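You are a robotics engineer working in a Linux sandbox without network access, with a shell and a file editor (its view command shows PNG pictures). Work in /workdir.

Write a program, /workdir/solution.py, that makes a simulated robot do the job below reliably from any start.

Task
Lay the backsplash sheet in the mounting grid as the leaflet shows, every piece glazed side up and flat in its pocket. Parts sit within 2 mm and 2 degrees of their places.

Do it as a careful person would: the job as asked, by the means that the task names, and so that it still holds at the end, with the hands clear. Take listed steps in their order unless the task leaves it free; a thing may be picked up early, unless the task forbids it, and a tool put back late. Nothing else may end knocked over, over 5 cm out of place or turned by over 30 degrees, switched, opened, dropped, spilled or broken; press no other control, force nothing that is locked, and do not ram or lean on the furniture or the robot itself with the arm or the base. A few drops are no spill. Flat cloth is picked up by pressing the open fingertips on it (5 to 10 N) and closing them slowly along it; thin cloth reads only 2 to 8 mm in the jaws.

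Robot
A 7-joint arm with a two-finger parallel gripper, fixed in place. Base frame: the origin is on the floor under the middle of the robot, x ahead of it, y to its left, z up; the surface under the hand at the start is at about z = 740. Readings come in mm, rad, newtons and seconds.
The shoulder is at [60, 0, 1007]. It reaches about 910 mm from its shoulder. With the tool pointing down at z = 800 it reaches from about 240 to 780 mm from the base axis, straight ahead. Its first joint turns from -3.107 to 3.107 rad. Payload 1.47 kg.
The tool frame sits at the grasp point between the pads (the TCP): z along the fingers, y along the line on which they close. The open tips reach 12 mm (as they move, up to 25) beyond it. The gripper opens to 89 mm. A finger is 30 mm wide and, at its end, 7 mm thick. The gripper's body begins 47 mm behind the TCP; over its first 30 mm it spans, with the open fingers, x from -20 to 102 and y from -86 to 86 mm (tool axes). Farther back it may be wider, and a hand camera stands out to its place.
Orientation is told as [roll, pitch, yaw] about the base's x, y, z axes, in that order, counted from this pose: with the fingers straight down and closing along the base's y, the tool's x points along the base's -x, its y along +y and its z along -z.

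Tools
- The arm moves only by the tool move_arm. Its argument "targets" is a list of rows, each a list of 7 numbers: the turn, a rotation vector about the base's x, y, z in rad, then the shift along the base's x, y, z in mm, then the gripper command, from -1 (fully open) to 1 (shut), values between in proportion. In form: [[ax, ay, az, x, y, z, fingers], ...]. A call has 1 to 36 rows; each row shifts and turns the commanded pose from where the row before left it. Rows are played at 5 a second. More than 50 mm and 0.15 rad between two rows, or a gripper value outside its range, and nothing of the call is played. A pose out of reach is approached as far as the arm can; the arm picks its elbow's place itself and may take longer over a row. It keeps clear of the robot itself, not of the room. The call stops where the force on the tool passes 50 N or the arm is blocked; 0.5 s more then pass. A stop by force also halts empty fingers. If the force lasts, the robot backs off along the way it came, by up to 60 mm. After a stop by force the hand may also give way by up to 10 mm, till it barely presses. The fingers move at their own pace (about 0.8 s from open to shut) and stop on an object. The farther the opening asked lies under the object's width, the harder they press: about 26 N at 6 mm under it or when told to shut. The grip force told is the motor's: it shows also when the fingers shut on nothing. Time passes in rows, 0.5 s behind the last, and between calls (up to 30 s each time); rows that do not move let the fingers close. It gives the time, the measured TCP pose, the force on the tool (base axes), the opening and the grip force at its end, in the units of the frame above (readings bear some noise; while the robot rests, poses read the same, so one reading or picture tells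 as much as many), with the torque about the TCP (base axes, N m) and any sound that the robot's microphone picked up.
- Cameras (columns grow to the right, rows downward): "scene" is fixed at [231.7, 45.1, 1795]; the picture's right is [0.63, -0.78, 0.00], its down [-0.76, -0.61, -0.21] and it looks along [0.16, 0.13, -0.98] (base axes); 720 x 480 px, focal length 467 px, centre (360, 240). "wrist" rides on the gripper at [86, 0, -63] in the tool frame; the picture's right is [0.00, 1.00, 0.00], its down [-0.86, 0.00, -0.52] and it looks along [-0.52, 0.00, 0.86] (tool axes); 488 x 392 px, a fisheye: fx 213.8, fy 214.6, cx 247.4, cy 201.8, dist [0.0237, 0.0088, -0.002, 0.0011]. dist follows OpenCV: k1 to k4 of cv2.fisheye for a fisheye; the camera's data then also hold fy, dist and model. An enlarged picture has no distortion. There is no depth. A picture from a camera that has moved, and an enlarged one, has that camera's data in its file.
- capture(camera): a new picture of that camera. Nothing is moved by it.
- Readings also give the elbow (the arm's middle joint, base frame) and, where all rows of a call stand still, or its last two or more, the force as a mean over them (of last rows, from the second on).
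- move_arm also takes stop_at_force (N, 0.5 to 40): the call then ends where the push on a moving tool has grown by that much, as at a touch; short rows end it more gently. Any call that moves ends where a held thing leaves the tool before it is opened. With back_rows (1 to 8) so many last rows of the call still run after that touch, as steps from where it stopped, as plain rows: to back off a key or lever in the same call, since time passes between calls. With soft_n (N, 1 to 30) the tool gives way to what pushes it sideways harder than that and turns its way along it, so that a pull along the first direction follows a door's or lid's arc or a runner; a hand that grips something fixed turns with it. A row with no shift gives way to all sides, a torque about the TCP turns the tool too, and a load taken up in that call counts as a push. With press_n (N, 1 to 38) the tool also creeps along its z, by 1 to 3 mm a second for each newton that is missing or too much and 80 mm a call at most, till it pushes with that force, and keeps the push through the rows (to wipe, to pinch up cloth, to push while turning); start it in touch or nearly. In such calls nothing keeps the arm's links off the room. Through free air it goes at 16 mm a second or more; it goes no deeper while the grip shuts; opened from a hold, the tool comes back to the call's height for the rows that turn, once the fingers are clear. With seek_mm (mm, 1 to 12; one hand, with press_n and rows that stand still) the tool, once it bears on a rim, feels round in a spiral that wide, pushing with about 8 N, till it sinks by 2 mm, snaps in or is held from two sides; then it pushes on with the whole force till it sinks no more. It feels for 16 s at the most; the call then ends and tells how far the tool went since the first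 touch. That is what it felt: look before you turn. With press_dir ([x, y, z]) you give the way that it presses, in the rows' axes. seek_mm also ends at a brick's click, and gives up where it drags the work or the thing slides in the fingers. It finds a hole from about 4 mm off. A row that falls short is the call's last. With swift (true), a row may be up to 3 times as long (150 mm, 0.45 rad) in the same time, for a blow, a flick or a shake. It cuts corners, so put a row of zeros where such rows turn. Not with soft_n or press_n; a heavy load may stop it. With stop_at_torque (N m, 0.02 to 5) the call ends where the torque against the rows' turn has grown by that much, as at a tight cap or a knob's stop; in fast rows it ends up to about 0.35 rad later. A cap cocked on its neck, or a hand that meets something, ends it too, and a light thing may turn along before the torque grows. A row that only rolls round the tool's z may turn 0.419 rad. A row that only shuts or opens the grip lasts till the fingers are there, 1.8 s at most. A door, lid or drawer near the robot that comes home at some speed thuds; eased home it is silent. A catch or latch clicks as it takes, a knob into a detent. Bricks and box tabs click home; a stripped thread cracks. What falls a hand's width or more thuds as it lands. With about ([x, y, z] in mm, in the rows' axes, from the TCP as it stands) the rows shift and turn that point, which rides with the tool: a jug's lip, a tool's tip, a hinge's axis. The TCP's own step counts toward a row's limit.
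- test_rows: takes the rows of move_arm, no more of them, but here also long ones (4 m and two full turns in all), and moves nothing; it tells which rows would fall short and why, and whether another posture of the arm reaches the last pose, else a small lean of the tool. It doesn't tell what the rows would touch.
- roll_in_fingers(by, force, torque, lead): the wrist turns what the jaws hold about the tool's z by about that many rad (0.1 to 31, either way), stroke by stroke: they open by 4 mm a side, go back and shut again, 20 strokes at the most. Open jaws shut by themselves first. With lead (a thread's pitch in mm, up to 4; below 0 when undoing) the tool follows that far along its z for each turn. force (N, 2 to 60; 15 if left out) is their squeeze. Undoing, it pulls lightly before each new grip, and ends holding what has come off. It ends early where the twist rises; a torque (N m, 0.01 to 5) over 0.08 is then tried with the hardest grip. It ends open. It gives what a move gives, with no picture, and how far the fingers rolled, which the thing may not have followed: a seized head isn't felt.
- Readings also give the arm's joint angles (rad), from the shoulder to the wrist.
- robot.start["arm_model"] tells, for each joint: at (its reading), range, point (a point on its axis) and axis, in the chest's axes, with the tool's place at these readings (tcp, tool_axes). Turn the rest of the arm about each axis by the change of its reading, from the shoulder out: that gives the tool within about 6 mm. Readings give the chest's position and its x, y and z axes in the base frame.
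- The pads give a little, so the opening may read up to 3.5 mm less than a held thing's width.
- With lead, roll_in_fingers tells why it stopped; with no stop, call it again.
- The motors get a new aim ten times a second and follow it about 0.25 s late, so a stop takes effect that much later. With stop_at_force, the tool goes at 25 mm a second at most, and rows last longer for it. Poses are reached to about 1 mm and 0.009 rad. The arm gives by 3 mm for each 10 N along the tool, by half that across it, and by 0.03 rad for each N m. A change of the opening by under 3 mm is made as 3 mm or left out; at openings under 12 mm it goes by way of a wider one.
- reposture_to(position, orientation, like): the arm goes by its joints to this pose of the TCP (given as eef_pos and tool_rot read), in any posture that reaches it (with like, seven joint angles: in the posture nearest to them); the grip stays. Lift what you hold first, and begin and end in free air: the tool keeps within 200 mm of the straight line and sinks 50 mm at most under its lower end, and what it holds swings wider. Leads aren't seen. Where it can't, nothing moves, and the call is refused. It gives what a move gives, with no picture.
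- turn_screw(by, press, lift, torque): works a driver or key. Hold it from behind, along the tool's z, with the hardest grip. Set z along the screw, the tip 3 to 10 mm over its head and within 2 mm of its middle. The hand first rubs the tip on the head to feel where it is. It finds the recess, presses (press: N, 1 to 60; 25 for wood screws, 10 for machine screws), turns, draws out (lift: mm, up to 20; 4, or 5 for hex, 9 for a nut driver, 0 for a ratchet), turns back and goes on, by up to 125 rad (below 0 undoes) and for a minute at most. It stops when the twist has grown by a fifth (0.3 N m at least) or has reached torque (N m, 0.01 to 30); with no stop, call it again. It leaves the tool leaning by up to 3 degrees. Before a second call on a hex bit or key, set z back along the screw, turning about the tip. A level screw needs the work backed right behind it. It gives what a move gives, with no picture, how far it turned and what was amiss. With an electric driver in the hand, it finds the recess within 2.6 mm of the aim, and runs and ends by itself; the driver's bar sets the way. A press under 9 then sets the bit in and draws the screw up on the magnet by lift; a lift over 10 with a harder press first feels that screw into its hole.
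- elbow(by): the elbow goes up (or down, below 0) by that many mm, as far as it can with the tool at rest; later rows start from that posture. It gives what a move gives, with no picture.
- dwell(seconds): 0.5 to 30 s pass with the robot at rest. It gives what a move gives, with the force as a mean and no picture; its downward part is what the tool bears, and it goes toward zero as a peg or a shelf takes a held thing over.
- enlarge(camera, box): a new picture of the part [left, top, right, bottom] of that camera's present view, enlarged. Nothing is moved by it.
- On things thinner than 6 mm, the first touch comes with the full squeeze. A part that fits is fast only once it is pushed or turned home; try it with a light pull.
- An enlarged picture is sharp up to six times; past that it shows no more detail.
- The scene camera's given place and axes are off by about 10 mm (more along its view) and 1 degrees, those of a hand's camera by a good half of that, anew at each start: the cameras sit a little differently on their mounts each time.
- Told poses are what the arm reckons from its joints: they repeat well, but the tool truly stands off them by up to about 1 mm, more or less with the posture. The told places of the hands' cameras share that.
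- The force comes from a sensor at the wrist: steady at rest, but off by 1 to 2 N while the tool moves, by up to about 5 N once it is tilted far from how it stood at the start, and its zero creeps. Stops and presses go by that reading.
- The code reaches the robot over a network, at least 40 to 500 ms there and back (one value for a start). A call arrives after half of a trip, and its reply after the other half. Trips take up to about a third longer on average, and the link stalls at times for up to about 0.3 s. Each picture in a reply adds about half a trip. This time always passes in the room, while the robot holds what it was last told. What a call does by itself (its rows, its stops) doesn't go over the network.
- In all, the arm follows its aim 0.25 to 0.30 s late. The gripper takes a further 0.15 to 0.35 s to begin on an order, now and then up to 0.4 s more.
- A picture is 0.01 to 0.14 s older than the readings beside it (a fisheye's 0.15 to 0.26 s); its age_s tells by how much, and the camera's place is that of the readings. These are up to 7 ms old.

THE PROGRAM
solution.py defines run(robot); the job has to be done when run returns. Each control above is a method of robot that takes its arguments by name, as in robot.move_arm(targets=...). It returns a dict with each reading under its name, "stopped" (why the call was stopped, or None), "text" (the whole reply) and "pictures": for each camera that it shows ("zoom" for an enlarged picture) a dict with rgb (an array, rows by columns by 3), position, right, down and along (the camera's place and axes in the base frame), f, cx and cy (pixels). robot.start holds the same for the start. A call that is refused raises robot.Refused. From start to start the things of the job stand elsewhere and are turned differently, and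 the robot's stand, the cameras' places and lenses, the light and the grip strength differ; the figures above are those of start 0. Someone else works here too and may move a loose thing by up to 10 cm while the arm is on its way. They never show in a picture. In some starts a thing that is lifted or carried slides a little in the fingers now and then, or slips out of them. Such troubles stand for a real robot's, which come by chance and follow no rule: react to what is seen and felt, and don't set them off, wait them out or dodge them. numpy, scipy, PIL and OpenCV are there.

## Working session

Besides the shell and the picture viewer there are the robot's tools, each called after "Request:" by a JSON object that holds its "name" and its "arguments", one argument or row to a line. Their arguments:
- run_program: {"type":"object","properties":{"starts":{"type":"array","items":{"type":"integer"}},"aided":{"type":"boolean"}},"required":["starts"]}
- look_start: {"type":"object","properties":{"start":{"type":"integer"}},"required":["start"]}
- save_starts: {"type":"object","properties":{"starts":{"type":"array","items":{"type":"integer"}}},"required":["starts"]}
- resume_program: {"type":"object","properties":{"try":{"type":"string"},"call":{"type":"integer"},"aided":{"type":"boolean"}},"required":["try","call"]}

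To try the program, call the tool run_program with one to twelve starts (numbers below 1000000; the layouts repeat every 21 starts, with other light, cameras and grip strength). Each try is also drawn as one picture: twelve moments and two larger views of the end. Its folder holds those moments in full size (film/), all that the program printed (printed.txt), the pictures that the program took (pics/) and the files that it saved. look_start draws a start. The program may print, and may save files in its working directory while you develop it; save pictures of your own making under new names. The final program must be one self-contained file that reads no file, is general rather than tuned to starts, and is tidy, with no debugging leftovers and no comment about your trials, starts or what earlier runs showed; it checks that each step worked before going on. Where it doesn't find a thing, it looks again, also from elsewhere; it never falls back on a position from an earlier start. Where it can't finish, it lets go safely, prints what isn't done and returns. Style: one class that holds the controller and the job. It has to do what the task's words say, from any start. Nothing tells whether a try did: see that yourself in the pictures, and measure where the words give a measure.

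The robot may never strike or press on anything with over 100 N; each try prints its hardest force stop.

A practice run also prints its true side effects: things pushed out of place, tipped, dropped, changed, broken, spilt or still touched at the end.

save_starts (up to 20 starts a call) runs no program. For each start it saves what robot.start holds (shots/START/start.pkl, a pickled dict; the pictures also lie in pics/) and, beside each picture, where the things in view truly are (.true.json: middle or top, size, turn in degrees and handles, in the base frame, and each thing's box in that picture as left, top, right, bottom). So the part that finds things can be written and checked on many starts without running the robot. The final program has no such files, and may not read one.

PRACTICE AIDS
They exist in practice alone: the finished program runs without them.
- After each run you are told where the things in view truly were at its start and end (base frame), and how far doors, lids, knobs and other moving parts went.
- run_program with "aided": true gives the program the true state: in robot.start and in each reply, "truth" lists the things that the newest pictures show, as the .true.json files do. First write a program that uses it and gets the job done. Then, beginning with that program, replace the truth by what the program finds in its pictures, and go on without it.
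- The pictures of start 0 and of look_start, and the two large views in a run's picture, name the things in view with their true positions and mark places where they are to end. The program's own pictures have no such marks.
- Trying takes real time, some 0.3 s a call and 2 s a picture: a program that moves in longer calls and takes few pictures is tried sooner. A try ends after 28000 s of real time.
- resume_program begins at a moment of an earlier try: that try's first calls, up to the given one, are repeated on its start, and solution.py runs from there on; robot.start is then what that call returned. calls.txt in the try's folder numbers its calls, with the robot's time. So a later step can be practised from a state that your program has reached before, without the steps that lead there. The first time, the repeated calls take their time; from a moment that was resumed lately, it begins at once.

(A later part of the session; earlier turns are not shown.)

View /workdir/tmp/m2.png

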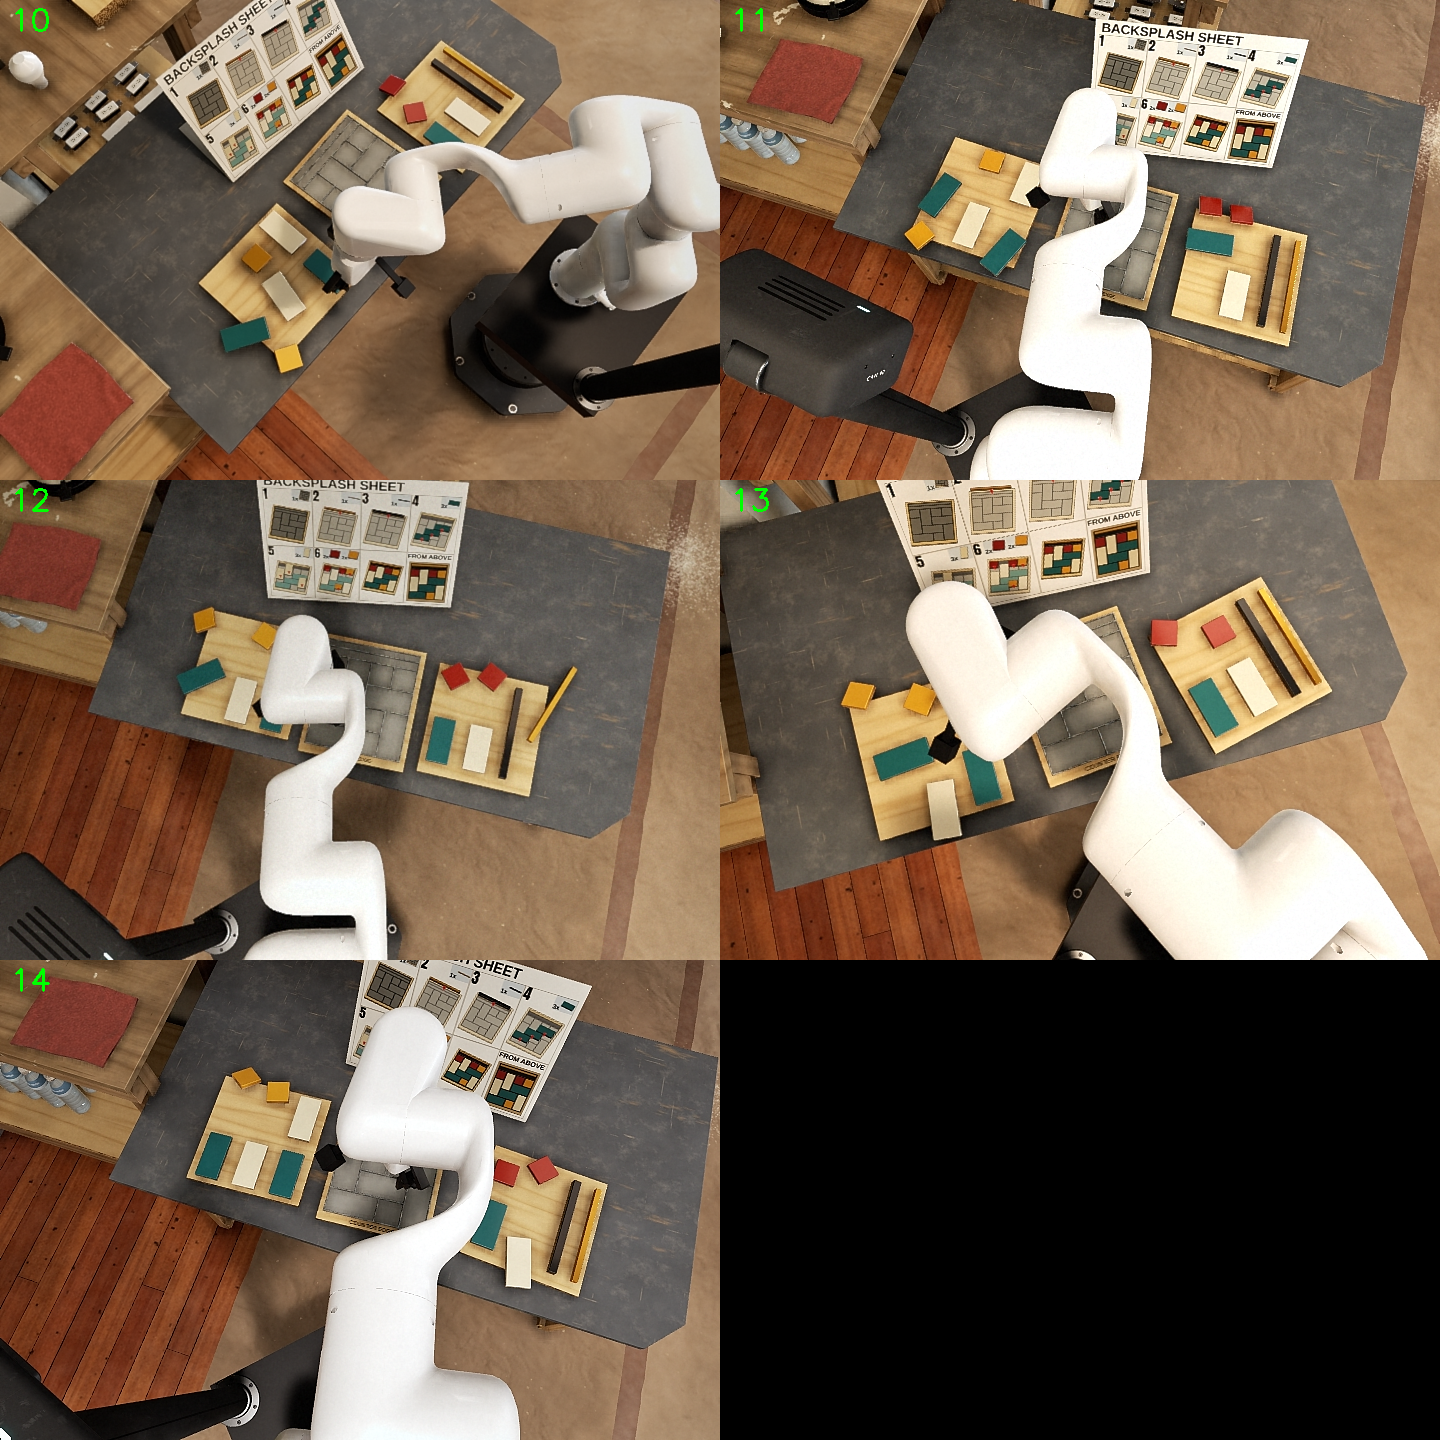

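View /workdir/tmp/m3.png

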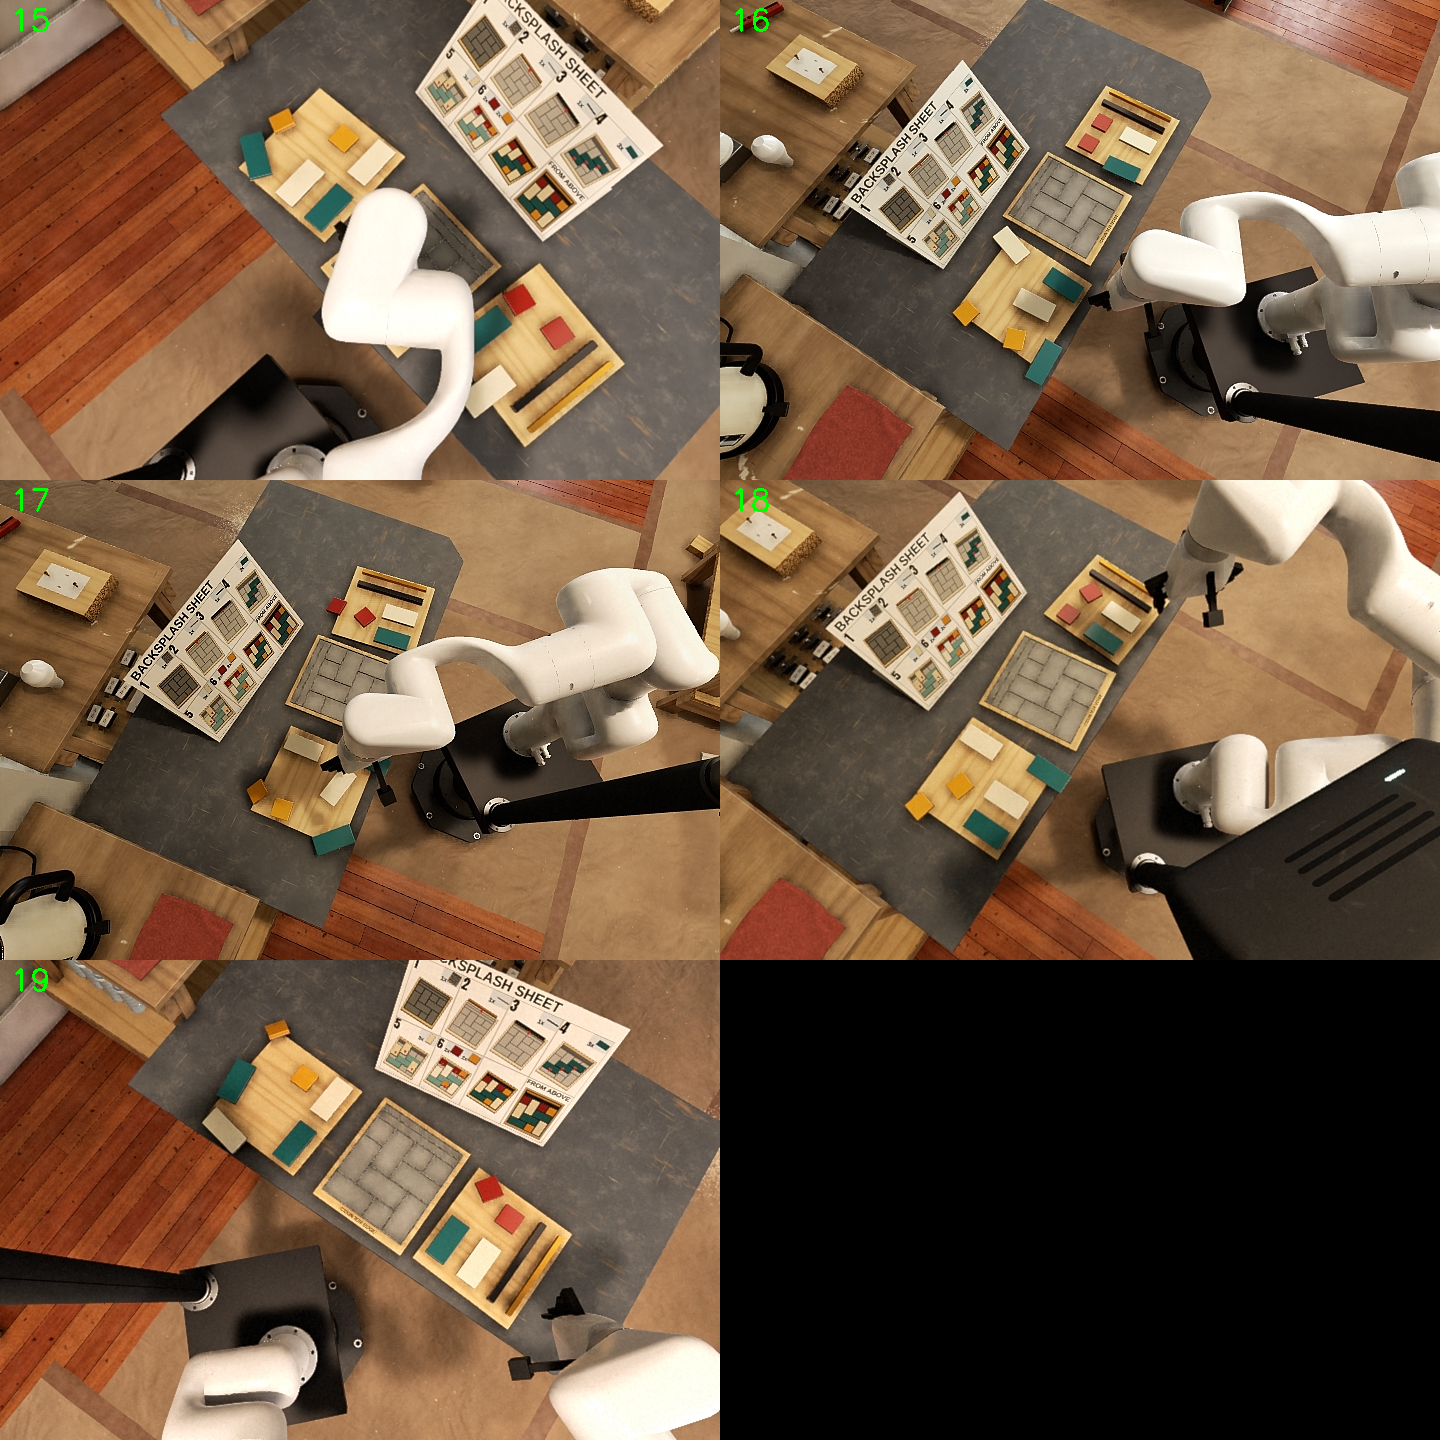

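```bash
cd /workdir; cat > solution.py <<'E'
import numpy as np
def run(robot):
    print([m for m in dir(robot) if not m.startswith('_')])
    for box in ([150,0,430,200],[160,20,300,110],[280,0,420,100],[190,95,330,200],[300,70,430,170],[270,130,470,330],[280,130,420,230],[420,100,610,290],[490,110,610,230],[100,200,320,420]):
        r=robot.enlarge(camera='scene',box=box)
        z=r['pictures']['zoom']
        print(box,{k:(v.shape if k=='rgb' else v) for k,v in z.items()})
    print(r['text'])
    for t in robot.start.get('truth',[]): print(t)
E
```

```text
(no output)
```

Request:
{"name": "run_program", "arguments": {
  "starts": [9],
  "aided": true
}}

```text
start 9: the program ran to its end; ended at 2 s after 10 calls; force stops 0; side effects: none; picture: runs/003_start9/film.png
truly, at the start (base frame, mm): tile mounting grid middle [348.0, 435.0, 748.0], turned -45.0 degrees; herringbone tile middle [-1.0, 655.0, 757.0], turned -161.0 degrees; herringbone tile middle [66.0, 581.0, 757.0], turned 43.0 degrees; herringbone tile middle [147.0, 809.0, 752.0], turned -14.0 degrees; herringbone tile middle [223.0, 708.0, 754.0], turned -66.0 degrees; herringbone tile middle [411.0, 245.0, 757.0], turned 46.0 degrees; herringbone tile middle [468.0, 190.0, 757.0], turned 46.0 degrees; accent tile middle [137.0, 652.0, 757.0], turned -70.0 degrees; accent tile middle [493.0, 330.0, 757.0], turned 46.0 degrees; accent tile middle [567.0, 293.0, 757.0], turned 177.0 degrees; accent tile middle [199.0, 599.0, 757.0], turned 57.0 degrees; pencil liner middle [548.0, 182.0, 760.0], turned 46.0 degrees; brass edge trim middle [581.0, 150.0, 758.0], turned 46.0 degrees; trim board middle [507.0, 222.0, 746.0], turned -44.0 degrees
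truly, at the end (base frame, mm): tile mounting grid middle [348.0, 435.0, 748.0], turned -45.0 degrees; herringbone tile middle [-1.0, 655.0, 757.0], turned -161.0 degrees; herringbone tile middle [66.0, 581.0, 757.0], turned 43.0 degrees; herringbone tile middle [147.0, 809.0, 752.0], turned -14.0 degrees; herringbone tile middle [223.0, 708.0, 754.0], turned -66.0 degrees; herringbone tile middle [411.0, 245.0, 757.0], turned 46.0 degrees; herringbone tile middle [468.0, 190.0, 757.0], turned 46.0 degrees; accent tile middle [137.0, 652.0, 757.0], turned -70.0 degrees; accent tile middle [493.0, 330.0, 757.0], turned 46.0 degrees; accent tile middle [567.0, 293.0, 757.0], turned 177.0 degrees; accent tile middle [199.0, 599.0, 757.0], turned 57.0 degrees; pencil liner middle [548.0, 182.0, 760.0], turned 46.0 degrees; brass edge trim middle [581.0, 150.0, 758.0], turned 46.0 degrees; trim board middle [507.0, 222.0, 746.0], turned -44.0 degrees
), 'down': array([-0.8633, -0.3675, -0.3458]), 'along': array([ 0.3181,  0.1354, -0.9383]), 'f': 2430.2, 'cx': -400.0, 'cy': 520.0, 'age_s': 0.126, 'rgb': (480, 720, 3)}
[100, 200, 320, 420] {'position': array([ -20.1,  307.5, 1784.2]), 'right': array([ 0.3917, -0.9201,  0.    ]), 'down': array([-0.8633, -0.3675, -0.3458]), 'along': array([ 0.3181,  0.1354, -0.9383]), 'f': 1325.6, 'cx': 687.3, 'cy': 87.3, 'age_s': 0.123, 'rgb': (480, 720, 3)}
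2.18 times; it has an f, cx and cy of its own
{'name': 'tile mounting grid', 'centre': [348.0, 435.0, 748.0], 'size': [232.0, 276.0, 17.0], 'yaw': -45.0, 'tilt': 0, 'foot_top_z': [740.0, 757.0]}
{'name': 'herringbone tile', 'centre': [-1.0, 655.0, 757.0], 'size': [100.0, 48.0, 10.0], 'yaw': -161.0, 'tilt': 0, 'foot_top_z': [752.0, 762.0]}
{'name': 'herringbone tile', 'centre': [66.0, 581.0, 757.0], 'size': [100.0, 48.0, 10.0], 'yaw': 43.0, 'tilt': 0, 'foot_top_z': [752.0, 762.0]}
{'name': 'herringbone tile', 'centre': [147.0, 809.0, 752.0], 'size': [100.0, 48.0, 10.0], 'yaw': -14.0, 'tilt': 19, 'foot_top_z': [740.0, 765.0]}
{'name': 'herringbone tile', 'centre': [223.0, 708.0, 754.0], 'size': [100.0, 48.0, 10.0], 'yaw': -66.0, 'tilt': 14, 'foot_top_z': [740.0, 769.0]}
{'name': 'herringbone tile', 'centre': [411.0, 245.0, 757.0], 'size': [100.0, 48.0, 10.0], 'yaw': 46.0, 'tilt': 0, 'foot_top_z': [752.0, 762.0]}
{'name': 'herringbone tile', 'centre': [468.0, 190.0, 757.0], 'size': [100.0, 48.0, 10.0], 'yaw': 46.0, 'tilt': 0, 'foot_top_z': [752.0, 762.0]}
{'name': 'accent tile', 'centre': [137.0, 652.0, 757.0], 'size': [48.0, 48.0, 10.0], 'yaw': -70.0, 'tilt': 0, 'foot_top_z': [752.0, 762.0]}
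{'name': 'accent tile', 'centre': [493.0, 330.0, 757.0], 'size': [48.0, 48.0, 10.0], 'yaw': 46.0, 'tilt': 0, 'foot_top_z': [752.0, 762.0]}
{'name': 'accent tile', 'centre': [567.0, 293.0, 757.0], 'size': [48.0, 48.0, 10.0], 'yaw': 177.0, 'tilt': 0, 'foot_top_z': [752.0, 762.0]}
{'name': 'accent tile', 'centre': [199.0, 599.0, 757.0], 'size': [48.0, 48.0, 10.0], 'yaw': 57.0, 'tilt': 0, 'foot_top_z': [752.0, 762.0]}
{'name': 'pencil liner', 'centre': [548.0, 182.0, 760.0], 'size': [204.0, 16.0, 16.0], 'yaw': 46.0, 'tilt': 0, 'foot_top_z': [752.0, 768.0]}
{'name': 'brass edge trim', 'centre': [581.0, 150.0, 758.0], 'size': [204.0, 12.0, 12.0], 'yaw': 46.0, 'tilt': 0, 'foot_top_z': [752.0, 764.0]}
{'name': 'trim board', 'centre': [507.0, 222.0, 746.0], 'size': [244.0, 250.0, 12.0], 'yaw': -44.0, 'tilt': 0, 'foot_top_z': [740.0, 752.0]}
```

```bash
cd /workdir; ls runs/003_start9 runs/003_start9/pics; head -c 1500 runs/003_start9/printed.txt; python3 -c "
import cv2,glob,numpy as np
fs=sorted(glob.glob('runs/003_start9/pics/*zoom*.png'))
ims=[cv2.imread(f) for f in fs]
cv2.imwrite('tmp/a.png',np.vstack([np.hstack(ims[1:3]),np.hstack(ims[3:5])]))
cv2.imwrite('tmp/b.png',np.vstack([np.hstack(ims[5:7]),np.hstack(ims[8:10])]))
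"
```

```text
runs/003_start9:
calls.txt
film
film.png
pics
printed.txt
solution.py

runs/003_start9/pics:
000_scene.json
000_scene.png
000_wrist.json
000_wrist.png
001_zoom.json
001_zoom.png
002_zoom.json
002_zoom.png
003_zoom.json
003_zoom.png
004_zoom.json
004_zoom.png
005_zoom.json
005_zoom.png
006_zoom.json
006_zoom.png
007_zoom.json
007_zoom.png
008_zoom.json
008_zoom.png
009_zoom.json
009_zoom.png
010_zoom.json
010_zoom.png
['Refused', 'start']
[150, 0, 430, 200] {'position': array([ -20.1,  307.5, 1784.2]), 'right': array([ 0.3917, -0.9201,  0.    ]), 'down': array([-0.8633, -0.3675, -0.3458]), 'along': array([ 0.3181,  0.1354, -0.9383]), 'f': 1458.1, 'cx': 528.0, 'cy': 576.0, 'age_s': 0.121, 'rgb': (480, 720, 3)}
[160, 20, 300, 110] {'position': array([ -20.1,  307.5, 1784.2]), 'right': array([ 0.3917, -0.9201,  0.    ]), 'down': array([-0.8633, -0.3675, -0.3458]), 'along': array([ 0.3181,  0.1354, -0.9383]), 'f': 3124.5, 'cx': 1028.6, 'cy': 1140.0, 'age_s': 0.106, 'rgb': (480, 720, 3)}
[280, 0, 420, 100] {'position': array([ -20.1,  307.5, 1784.2]), 'right': array([ 0.3917, -0.9201,  0.    ]), 'down': array([-0.8633, -0.3675, -0.3458]), 'along': array([ 0.3181,  0.1354, -0.9383]), 'f': 2916.2, 'cx': 408.0, 'cy': 1152.0, 'age_s': 0.123, 'rgb': (480, 720, 3)}
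[190, 95, 330, 200] {'position': array([ -20.1,  307.5, 1784.2]), 'right': array([ 0.3917, -0.9201,  0.    ]), 'down': array([-0.8633, -0.3675, -0.3458]), 'along': array([ 0.3181,  0.1354, -0.9383]), 'f': 2777.4, 'cx': 817.1, 'cy': 662.9, 'age_s': 0.118, 'rgb': (480, 720, 3)}
[300, 70, 430, 170] {'position': array([ -20.1,  307.5, 1784.2]), 'right': array([ 0.3917, -0.9201,  0.    ]), 'down': array([-0.8633, -0.3675, -0.3458]), 'along': array([ 0.3181,  0.1354, -0.9383]), 'f': 2916.2, 'cx': 336.0, 'cy': 816.0, 'age_s': 0.102, 'rgb': (480, 720, 3)}
[270, 130, 470, 330] {'position': array([ -20.1,  307.5, 1784.2]), 'right': array([ 0.3917, -
```

View /workdir/tmp/a.png

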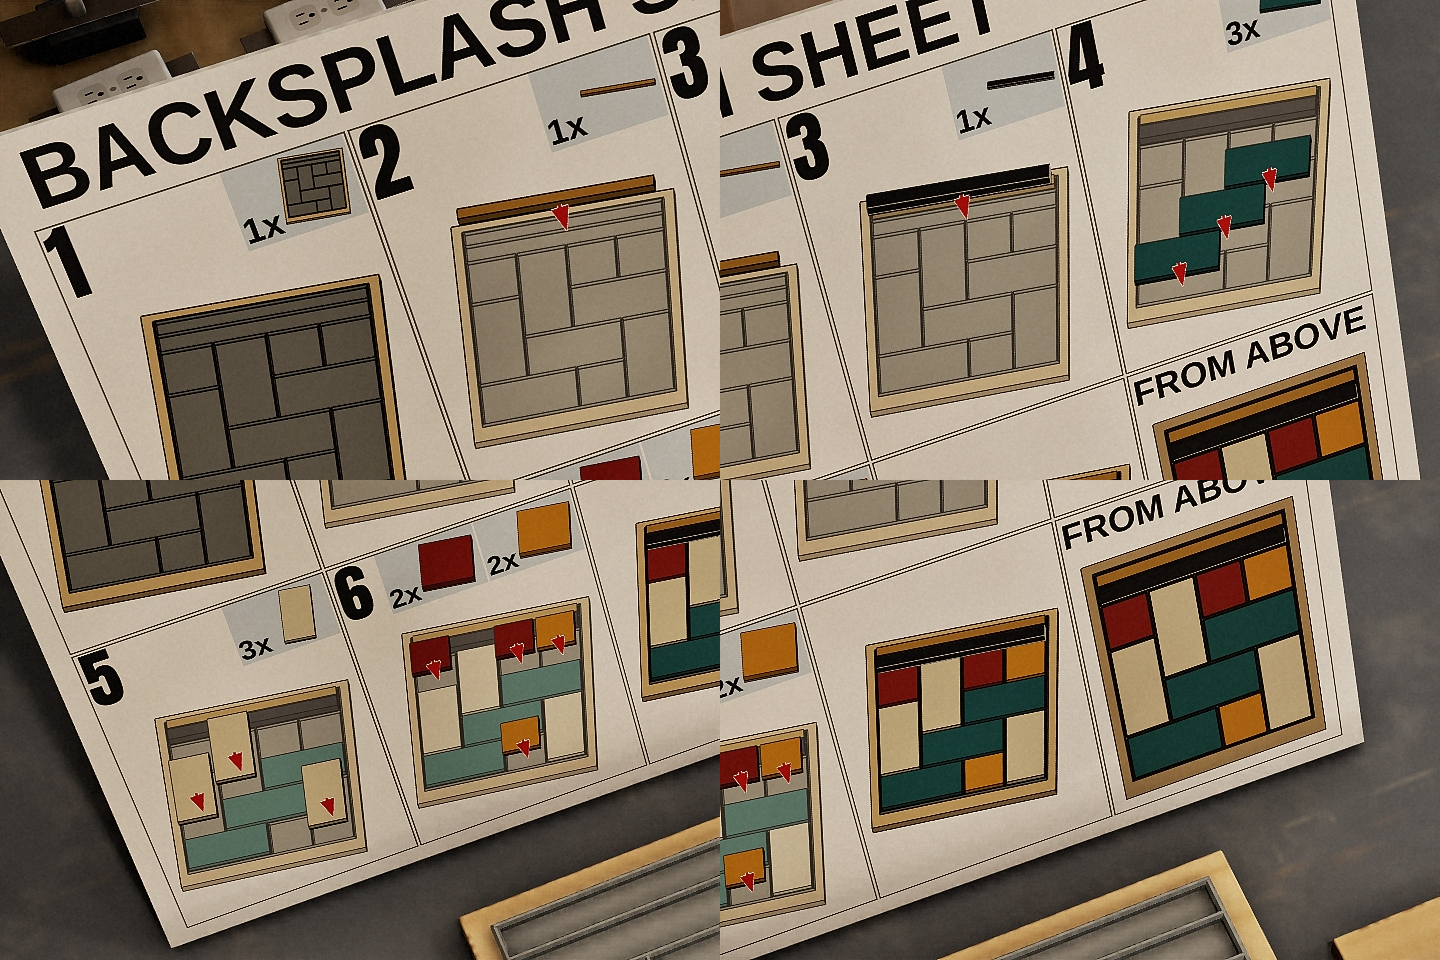

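View /workdir/tmp/b.png

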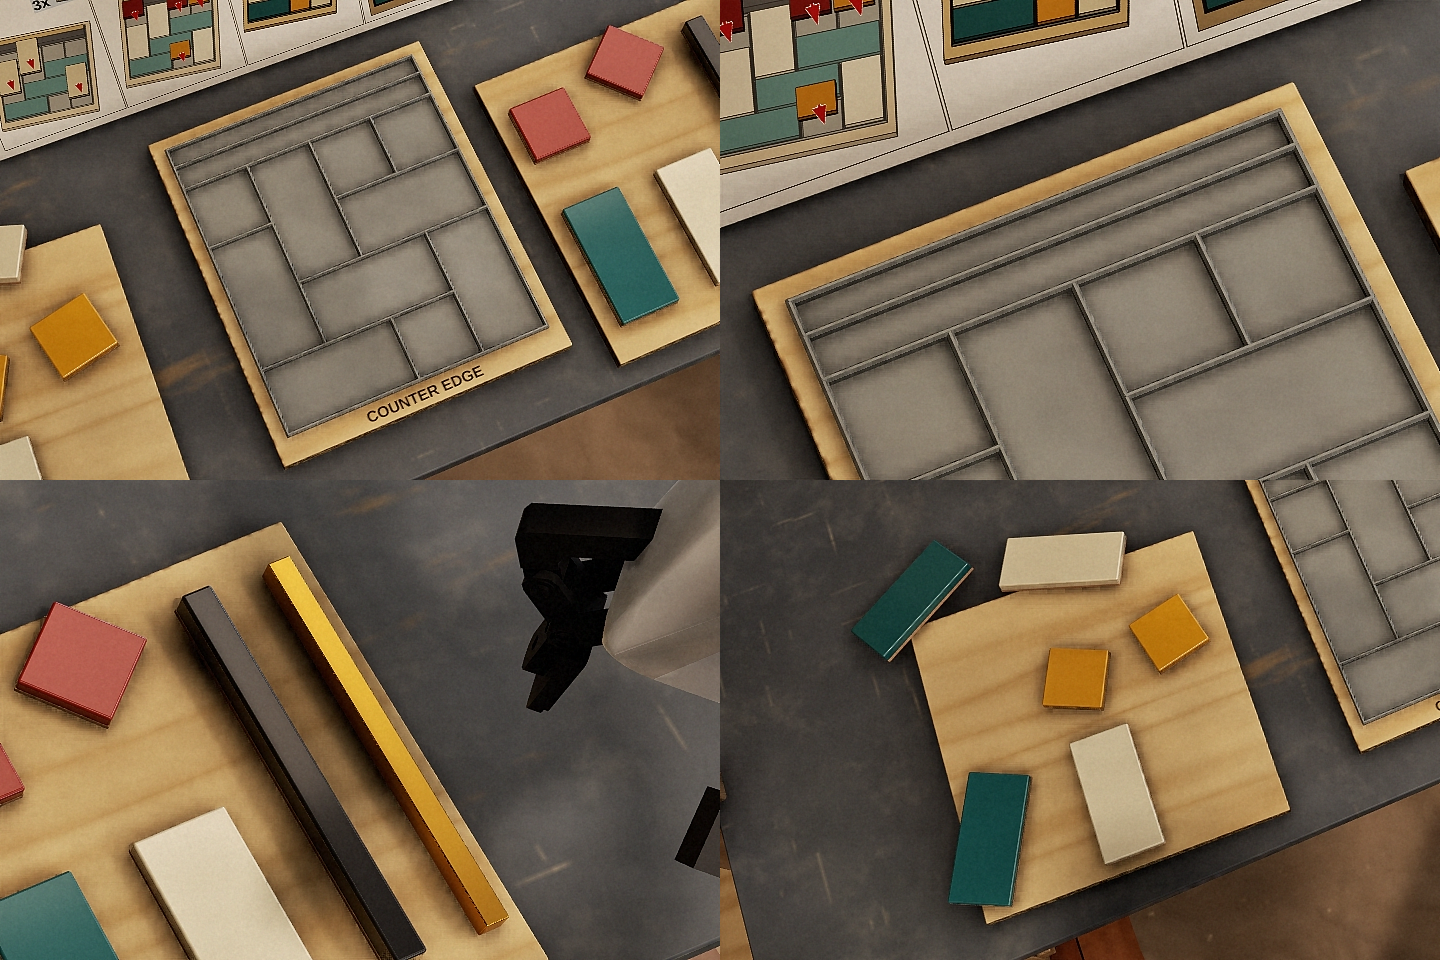

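```bash
cd /workdir; cat > tmp/ls2.py <<'E'
import cv2, numpy as np, json, pickle,sys
for s in range(20):
    d=pickle.load(open(f'shots/{s}/start.pkl','rb'))
    am=d['arm_model']
    print('START',s,am['point'][0],am['axis'][0],np.round(d['joint angles'],2))
    seen=set(); n=0
    for c in ['scene','wrist']:
        for t in json.load(open(f'shots/{s}/pics/000_{c}.true.json'))['things']:
            k=(t['name'],tuple(t['centre']))
            if k in seen: continue
            seen.add(k)
            x,y,z=t['centre']; r=np.hypot(x-60,y); az=np.degrees(np.arctan2(y,x-60))
            rel=(t['yaw']-az+90)%180-90
            if 'grid' in t['name']:
                a=np.radians(t['yaw']+90); print('    grid r',round(r),'far',round(np.hypot(x-60+120*np.cos(a),y+120*np.sin(a))), 'az',round(az))
            elif 'board' not in t['name'] and 'leaf' not in t['name'] and (r>690 or t['tilt'] or r<330): print('   ',t['name'],t['centre'],'r',round(r),'long axis vs radial',round(rel),'tilt',t['tilt'],t['foot_top_z'])
E
python3 tmp/ls2.py
```

```text
START 0 [60.0, 0.0, 0.0] [0.0, 0.0, 1.0] [ 1.03 -0.56 -0.37  2.2  -0.19  1.48 -2.41]
    grid r 477 far 593 az 19
    accent tile [561.0, 500.0, 757.0] r 708 long axis vs radial -49 tilt 0 [752.0, 762.0]
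START 1 [60.0, 0.0, 0.0] [0.0, 0.0, 1.0] [ 1.56 -0.72 -1.03  2.   -0.6   1.57 -2.48]
    grid r 548 far 668 az 48
    herringbone tile [344.0, 679.0, 757.0] r 736 long axis vs radial -6 tilt 13 [740.0, 773.0]
    accent tile [283.0, 749.0, 753.0] r 781 long axis vs radial 87 tilt 16 [740.0, 767.0]
    accent tile [201.0, 707.0, 757.0] r 721 long axis vs radial -62 tilt 0 [752.0, 762.0]
START 2 [60.0, 0.0, 0.0] [0.0, 0.0, 1.0] [ 1.4  -0.8  -0.94  2.14 -0.62  1.56 -2.49]
    grid r 564 far 684 az 51
    herringbone tile [61.0, 640.0, 755.0] r 640 long axis vs radial -72 tilt 13 [740.0, 770.0]
    accent tile [270.0, 659.0, 757.0] r 692 long axis vs radial -28 tilt 0 [752.0, 762.0]
    accent tile [620.0, 404.0, 755.0] r 691 long axis vs radial -57 tilt 19 [740.0, 770.0]
    accent tile [257.0, 750.0, 757.0] r 775 long axis vs radial 48 tilt 0 [752.0, 762.0]
START 3 [60.0, 0.0, 0.0] [0.0, 0.0, 1.0] [ 1.55 -0.72 -1.03  1.99 -0.6   1.57 -2.49]
    grid r 431 far 551 az 2
    herringbone tile [390.0, 419.0, 756.0] r 533 long axis vs radial 57 tilt 11 [740.0, 772.0]
    accent tile [630.0, -265.0, 753.0] r 629 long axis vs radial -68 tilt 19 [740.0, 766.0]
    brass edge trim [509.0, -394.0, 753.0] r 597 long axis vs radial 33 tilt 20 [740.0, 766.0]
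START 4 [60.0, 0.0, 0.0] [0.0, 0.0, 1.0] [ 0.78 -0.23 -0.13  2.03 -0.03  1.34 -2.48]
    grid r 561 far 681 az 47
    herringbone tile [130.0, 523.0, 754.0] r 528 long axis vs radial 64 tilt 16 [740.0, 769.0]
    accent tile [338.0, 677.0, 757.0] r 732 long axis vs radial 36 tilt 0 [752.0, 762.0]
    accent tile [649.0, 351.0, 753.0] r 686 long axis vs radial -62 tilt 17 [740.0, 766.0]
    accent tile [691.0, 280.0, 757.0] r 690 long axis vs radial -81 tilt 0 [752.0, 762.0]
    accent tile [289.0, 745.0, 755.0] r 779 long axis vs radial 25 tilt 18 [740.0, 770.0]
START 5 [60.0, 0.0, 0.0] [0.0, 0.0, 1.0] [ 1.29 -0.4   0.03  2.25  0.01  1.3  -1.82]
    grid r 455 far 575 az 44
    herringbone tile [18.0, 534.0, 755.0] r 536 long axis vs radial 10 tilt 11 [740.0, 770.0]
    accent tile [211.0, 680.0, 754.0] r 697 long axis vs radial 31 tilt 16 [740.0, 767.0]
    accent tile [598.0, 275.0, 755.0] r 604 long axis vs radial -45 tilt 20 [740.0, 771.0]
    accent tile [667.0, 210.0, 755.0] r 642 long axis vs radial 9 tilt 20 [740.0, 770.0]
START 6 [60.0, 0.0, 0.0] [0.0, 0.0, 1.0] [ 1.24 -0.38  0.04  2.18  0.02  1.34 -1.87]
    grid r 465 far 583 az 52
    accent tile [148.0, 737.0, 753.0] r 742 long axis vs radial -3 tilt 15 [740.0, 767.0]
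    brass edge trim [581.0, 47.0, 756.0] r 523 long axis vs radial 50 tilt 19 [740.0, 772.0]
START 7 [60.0, 0.0, 0.0] [0.0, 0.0, 1.0] [ 0.7  -0.19 -0.09  2.02 -0.02  1.31 -2.53]
    grid r 523 far 641 az 57
    accent tile [144.0, 797.0, 753.0] r 801 long axis vs radial 66 tilt 16 [740.0, 766.0]
    brass edge trim [612.0, 356.0, 746.0] r 657 long axis vs radial -78 tilt 90 [740.0, 752.0]
START 8 [60.0, 0.0, 0.0] [0.0, 0.0, 1.0] [ 1.29 -0.06  0.06  2.    0.    1.19 -1.79]
    grid r 514 far 634 az 40
    herringbone tile [271.0, 691.0, 754.0] r 722 long axis vs radial 86 tilt 22 [740.0, 767.0]
    herringbone tile [396.0, 559.0, 755.0] r 652 long axis vs radial -60 tilt 12 [740.0, 771.0]
    accent tile [651.0, 296.0, 757.0] r 661 long axis vs radial 89 tilt 23 [740.0, 773.0]
START 9 [60.0, 0.0, 0.0] [0.0, 0.0, 1.0] [ 1.62 -0.58 -1.11  2.01 -0.52  1.43 -2.47]
    grid r 522 far 640 az 56
    herringbone tile [147.0, 809.0, 752.0] r 814 long axis vs radial 82 tilt 19 [740.0, 765.0]
    herringbone tile [223.0, 708.0, 754.0] r 727 long axis vs radial 37 tilt 14 [740.0, 769.0]
START 10 [60.0, 0.0, 0.0] [0.0, 0.0, 1.0] [ 0.76 -0.01  0.05  1.9   0.    1.25 -2.33]
    grid r 520 far 638 az 16
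    herringbone tile [513.0, 566.0, 755.0] r 725 long axis vs radial 7 tilt 11 [740.0, 770.0]
    accent tile [610.0, 432.0, 757.0] r 699 long axis vs radial -38 tilt 0 [752.0, 762.0]
    accent tile [664.0, -85.0, 753.0] r 610 long axis vs radial 10 tilt 21 [740.0, 766.0]
    accent tile [412.0, 542.0, 755.0] r 646 long axis vs radial -89 tilt 19 [740.0, 771.0]
START 11 [60.0, 0.0, 0.0] [0.0, 0.0, 1.0] [ 0.98 -0.09  0.01  1.9   0.    1.33 -2.15]
    grid r 497 far 616 az 52
    accent tile [592.0, 351.0, 753.0] r 637 long axis vs radial 24 tilt 19 [740.0, 767.0]
    accent tile [641.0, 303.0, 754.0] r 655 long axis vs radial 29 tilt 21 [740.0, 769.0]
START 12 [60.0, 0.0, 0.0] [0.0, 0.0, 1.0] [ 0.99  0.03  0.06  1.85 -0.    1.26 -2.09]
    grid r 554 far 673 az 52
    accent tile [292.0, 675.0, 757.0] r 714 long axis vs radial 42 tilt 0 [752.0, 762.0]
    accent tile [675.0, 334.0, 757.0] r 700 long axis vs radial -11 tilt 0 [752.0, 762.0]
    accent tile [191.0, 783.0, 753.0] r 794 long axis vs radial 82 tilt 16 [740.0, 767.0]
    brass edge trim [754.0, 215.0, 755.0] r 727 long axis vs radial 8 tilt 13 [740.0, 770.0]
START 13 [60.0, 0.0, 0.0] [0.0, 0.0, 1.0] [ 1.21  0.01  0.03  1.75  0.    1.38 -1.9 ]
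    grid r 479 far 599 az 56
    accent tile [125.0, 754.0, 753.0] r 757 long axis vs radial 24 tilt 16 [740.0, 767.0]
START 14 [60.0, 0.0, 0.0] [0.0, 0.0, 1.0] [ 0.98 -0.16  0.01  1.88  0.    1.42 -2.16]
    grid r 535 far 654 az 56
    accent tile [231.0, 709.0, 757.0] r 729 long axis vs radial 76 tilt 0 [752.0, 762.0]
    accent tile [184.0, 774.0, 756.0] r 784 long axis vs radial -77 tilt 20 [740.0, 772.0]
START 15 [60.0, 0.0, 0.0] [0.0, 0.0, 1.0] [ 1.2  -0.62 -0.59  2.24 -0.33  1.44 -2.4 ]
    grid r 448 far 562 az 19
    accent tile [502.0, 561.0, 756.0] r 714 long axis vs radial 17 tilt 22 [740.0, 773.0]
START 16 [60.0, 0.0, 0.0] [0.0, 0.0, 1.0] [ 1.29 -0.21  0.01  2.16  0.    1.19 -1.84]
    grid r 620 far 740 az 46
    herringbone tile [106.0, 606.0, 755.0] r 608 long axis vs radial 49 tilt 22 [740.0, 770.0]
    herringbone tile [414.0, 621.0, 757.0] r 715 long axis vs radial -34 tilt 0 [752.0, 762.0]
    accent tile [660.0, 345.0, 757.0] r 692 long axis vs radial 15 tilt 0 [752.0, 762.0]
    accent tile [716.0, 288.0, 757.0] r 716 long axis vs radial 21 tilt 0 [752.0, 762.0]
    accent tile [269.0, 765.0, 757.0] r 793 long axis vs radial 46 tilt 0 [752.0, 762.0]
    brass edge trim [745.0, 163.0, 758.0] r 704 long axis vs radial 32 tilt 0 [752.0, 764.0]
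START 17 [60.0, 0.0, 0.0] [0.0, 0.0, 1.0] [ 1.37 -0.03  0.05  1.91  0.    1.26 -1.72]
    grid r 514 far 634 az 51
    accent tile [626.0, 330.0, 753.0] r 655 long axis vs radial 7 tilt 18 [740.0, 766.0]
    accent tile [200.0, 727.0, 757.0] r 740 long axis vs radial -70 tilt 22 [740.0, 773.0]
START 18 [60.0, 0.0, 0.0] [0.0, 0.0, 1.0] [ 1.23 -0.86 -0.7   2.19 -0.51  1.66 -2.47]
    grid r 447 far 566 az 44
START 19 [60.0, 0.0, 0.0] [0.0, 0.0, 1.0] [ 1.5  -0.64 -1.21  1.89 -0.59  1.52 -2.74]
    grid r 446 far 566 az 49
    herringbone tile [3.0, 503.0, 754.0] r 506 long axis vs radial 28 tilt 17 [740.0, 767.0]
    accent tile [154.0, 725.0, 756.0] r 731 long axis vs radial -72 tilt 28 [740.0, 771.0]
```

```bash
cd /workdir; mkdir -p dev; cat > dev/base.py <<'E'
import numpy as np, cv2, pickle, time
from scipy.spatial.transform import Rotation as Rot
R0=np.diag([-1.,1,-1])
def rz(a): return Rot.from_rotvec([0,0,a]).as_matrix()
class Arm:
    def __init__(s,robot):
        s.robot=robot; s.r=robot.start; s.g=-1.; s.log=[]
    @property
    def p(s): return np.array(s.r['eef_pos'])
    @property
    def R(s): return Rot.from_euler('xyz',s.r['tool_rot']).as_matrix()@R0
    def rows(s,rows,**k):
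        t=time.time()
        s.r=s.robot.move_arm(targets=[[float(v) for v in r] for r in rows],**k)
        return s.r
    def go(s,p,R=None,g=None,step=45,**k):
        if g is not None: s.g=g
        if R is None: R=s.R
        d=np.array(p,float)-s.p; w=Rot.from_matrix(R@s.R.T).as_rotvec()
        n=int(max(1,np.ceil(np.linalg.norm(d)/step),np.ceil(np.linalg.norm(w)/0.14)))
        rows=[[*(w/n),*(d/n),s.g]]*n
        for i in range(0,n,36): s.rows(rows[i:i+36],**k)
        e=s.p-p; er=Rot.from_matrix(s.R@R.T).as_rotvec()
        print('go',np.round(p,1),'err',np.round(e,2),np.round(er,4),'F',s.r['force'],'open',s.r['opening'],s.r['stopped'],'t',s.r['time_s'],np.round(s.r['joint angles'],2))
        return s.r
    def zoom(s,box,cam='wrist'):
        z=s.robot.enlarge(camera=cam,box=[int(b) for b in box])['pictures']['zoom']
        return z
E
cat dev/base.py > solution.py; cat >> solution.py <<'E'
def run(robot):
    a=Arm(robot)
    R=rz(np.radians(45))@R0
    u=np.array([.7071,.7071,0])
    g=np.array([348,436,0.])
    r=a.go(g+[0,0,950]+86*u,R); print(r['text']); print(r.keys(), r.get('pictures',{}).keys())
    a.go(g+[0,0,950]+86*u,R)
    a.go(g+[0,0,950]+86*u,R)
    c=robot.capture(camera='wrist'); print(c['text'], c.keys())
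    for b in ([120,0,370,200],[187,40,307,136],[0,0,488,392],[100,100,400,392]):
        z=a.zoom(b); print({k:(v.shape if k=='rgb' else v) for k,v in z.items()})
    # trim close up
    t=np.array([612,356,0.])
    a.go(t+[0,0,900],R)
    a.go(t+[0,0,800],R)
    robot.capture(camera='wrist')
    a.zoom([120,70,370,270]); a.zoom([80,130,200,230]); a.zoom([300,130,420,230])
    a.go(t+[0,0,900],R)
    R2=rz(np.radians(-45))@R0
    a.go(t+[-40,40,900],R2)
    a.go(t+[-50,50,800],R2)
    robot.capture(camera='wrist')
    a.zoom([190,40,310,136]); a.zoom([190,130,310,226])
    for rr in (700,710,715,720,724,730):
        d=np.array([60+rr*.8,rr*.6,775])-a.p
        print(rr,robot.test_rows(targets=[[0,0,0,*map(float,d),-1]])['text'])
E
```

```text
(no output)
```

Request:
{"name": "run_program", "arguments": {
  "starts": [7],
  "aided": true
}}

```text
start 7: the program ran to its end; ended at 28 s after 26 calls; force stops 0; side effects: none; picture: runs/004_start7/film.png
truly, at the start (base frame, mm): tile mounting grid middle [348.0, 436.0, 748.0], turned -45.0 degrees; herringbone tile middle [138.0, 516.0, 757.0], turned 46.0 degrees; herringbone tile middle [65.0, 560.0, 757.0], turned 54.0 degrees; herringbone tile middle [2.0, 658.0, 757.0], turned -35.0 degrees; herringbone tile middle [229.0, 611.0, 757.0], turned 46.0 degrees; herringbone tile middle [445.0, 239.0, 757.0], turned 49.0 degrees; herringbone tile middle [506.0, 187.0, 757.0], turned 49.0 degrees; accent tile middle [141.0, 627.0, 757.0], turned 97.0 degrees; accent tile middle [521.0, 328.0, 757.0], turned 49.0 degrees; accent tile middle [582.0, 276.0, 757.0], turned 49.0 degrees; accent tile middle [144.0, 797.0, 753.0], turned -30.0 degrees; pencil liner middle [586.0, 184.0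, 760.0], turned 49.0 degrees; brass edge trim middle [612.0, 356.0, 746.0], turned -45.0 degrees; trim board middle [542.0, 221.0, 746.0], turned -41.0 degrees
truly, at the end (base frame, mm): tile mounting grid middle [348.0, 436.0, 748.0], turned -45.0 degrees; herringbone tile middle [138.0, 516.0, 757.0], turned 46.0 degrees; herringbone tile middle [65.0, 560.0, 757.0], turned 54.0 degrees; herringbone tile middle [2.0, 658.0, 757.0], turned -35.0 degrees; herringbone tile middle [229.0, 611.0, 757.0], turned 46.0 degrees; herringbone tile middle [445.0, 239.0, 757.0], turned 49.0 degrees; herringbone tile middle [506.0, 187.0, 757.0], turned 49.0 degrees; accent tile middle [141.0, 627.0, 757.0], turned 97.0 degrees; accent tile middle [521.0, 328.0, 757.0], turned 49.0 degrees; accent tile middle [582.0, 276.0, 757.0], turned 49.0 degrees; accent tile middle [144.0, 797.0, 753.0], turned -30.0 degrees; pencil liner middle [586.0, 184.0, 760.0], turned 49.0 degrees; brass edge trim middle [612.0, 356.0, 746.0], turned -45.0 degrees; trim board middle [542.0, 221.0, 746.0], turned -41.0 degrees; backsplash leaflet middle [533.0, 655.0, 873.0], turned -36.0 degrees
[])
go [408.8 496.8 950. ] err [ 0.09 -0.21 -0.9 ] [ 0.005   0.0021 -0.0004] F [0.2, 0.0, -0.1] open 88.8 None t 4.9 [ 0.85  0.48  0.13  1.45 -0.06  1.21 -2.93]
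go [408.8 496.8 950. ] err [-0.11 -0.31 -0.7 ] [-0.005  -0.0007 -0.0014] F [-0.1, 0.1, -0.1] open 88.8 None t 6.2 [ 0.86  0.49  0.13  1.44 -0.07  1.22 -2.93]
taken dict_keys(['stopped', 'text', 'taken', 'truth', 'pictures'])
{'position': array([ 347.4,  436.2, 1012.9]), 'right': array([-0.7069,  0.7073, -0.0018]), 'down': array([0.6055, 0.6065, 0.5153]), 'along': array([ 0.3656,  0.3631, -0.857 ]), 'f': 254.4, 'cx': 250.2, 'cy': 442.4, 'age_s': 0.178, 'rgb': (488, 488, 3)}
{'position': array([ 347.4,  436.2, 1012.9]), 'right': array([-0.7069,  0.7074, -0.0019]), 'down': array([0.6056, 0.6065, 0.5152]), 'along': array([ 0.3656,  0.363 , -0.8571]), 'f': 692.7, 'cx': 245.6, 'cy': 681.2, 'age_s': 0.203, 'rgb': (488, 488, 3)}
{'position': array([ 347.4,  436.2, 1012.9]), 'right': array([-0.7069,  0.7074, -0.0019]), 'down': array([0.6056, 0.6065, 0.5152]), 'along': array([ 0.3656,  0.363 , -0.8571]), 'f': 113.8, 'cx': 243.8, 'cy': 243.8, 'age_s': 0.2, 'rgb': (488, 488, 3)}
{'position': array([ 347.4,  436.2, 1012.9]), 'right': array([-0.7069,  0.7074, -0.0019]), 'down': array([0.6056, 0.6065, 0.5152]), 'along': array([ 0.3656,  0.363 , -0.8571]), 'f': 206.1, 'cx': 237.3, 'cy': 151.9, 'age_s': 0.195, 'rgb': (488, 488, 3)}
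go [612. 356. 900.] err [-1.1  1.4  0.1] [ 0.0014  0.0014 -0.0004] F [0.1, 0.1, 0.0] open 88.8 None t 12.0 [ 0.1   0.88  0.82  1.18 -0.62  1.33 -3.06]
go [612. 356. 800.] err [ 1.5 -0.8  0.6] [ 0.0028 -0.     -0.0004] F [0.1, 0.1, -0.3] open 88.8 None t 14.3 [ 0.09  0.99  0.76  1.28 -0.68  1.14 -3.02]
go [612. 356. 900.] err [-0.7  0.  -0.7] [ 0.0014  0.0014 -0.0004] F [-0.1, 0.1, -1.1] open 88.8 None t 18.2 [ 0.1   0.87  0.81  1.18 -0.61  1.32 -3.06]
go [572. 396. 900.] err [ 0.4 -1.   1.1] [-0.0028  0.0028 -0.0036] F [0.3, 0.2, 0.5] open 88.8 None t 21.5 [ 0.3   0.75  0.56  1.26 -0.39  1.24 -1.5 ]
go [562. 406. 800.] err [-0.5  0.2 -0.7] [-0.0042 -0.0014  0.0084] F [0.1, 0.3, -0.1] open 88.8 None t 23.2 [ 0.3   0.86  0.54  1.38 -0.48  1.03 -1.43]
700 every row is in reach
710 every row is in reach
715 every row is in reach
720 every row is in reach
724 every row is in reach
730 would fall short: row 1 (row 1: the arm is stretched; short by 7.0 mm and 0.0 rad; no clear posture reaches the last pose from here; it does with the tool turned by [0.192, -0.192, 0.0] rad about the base axes)
```

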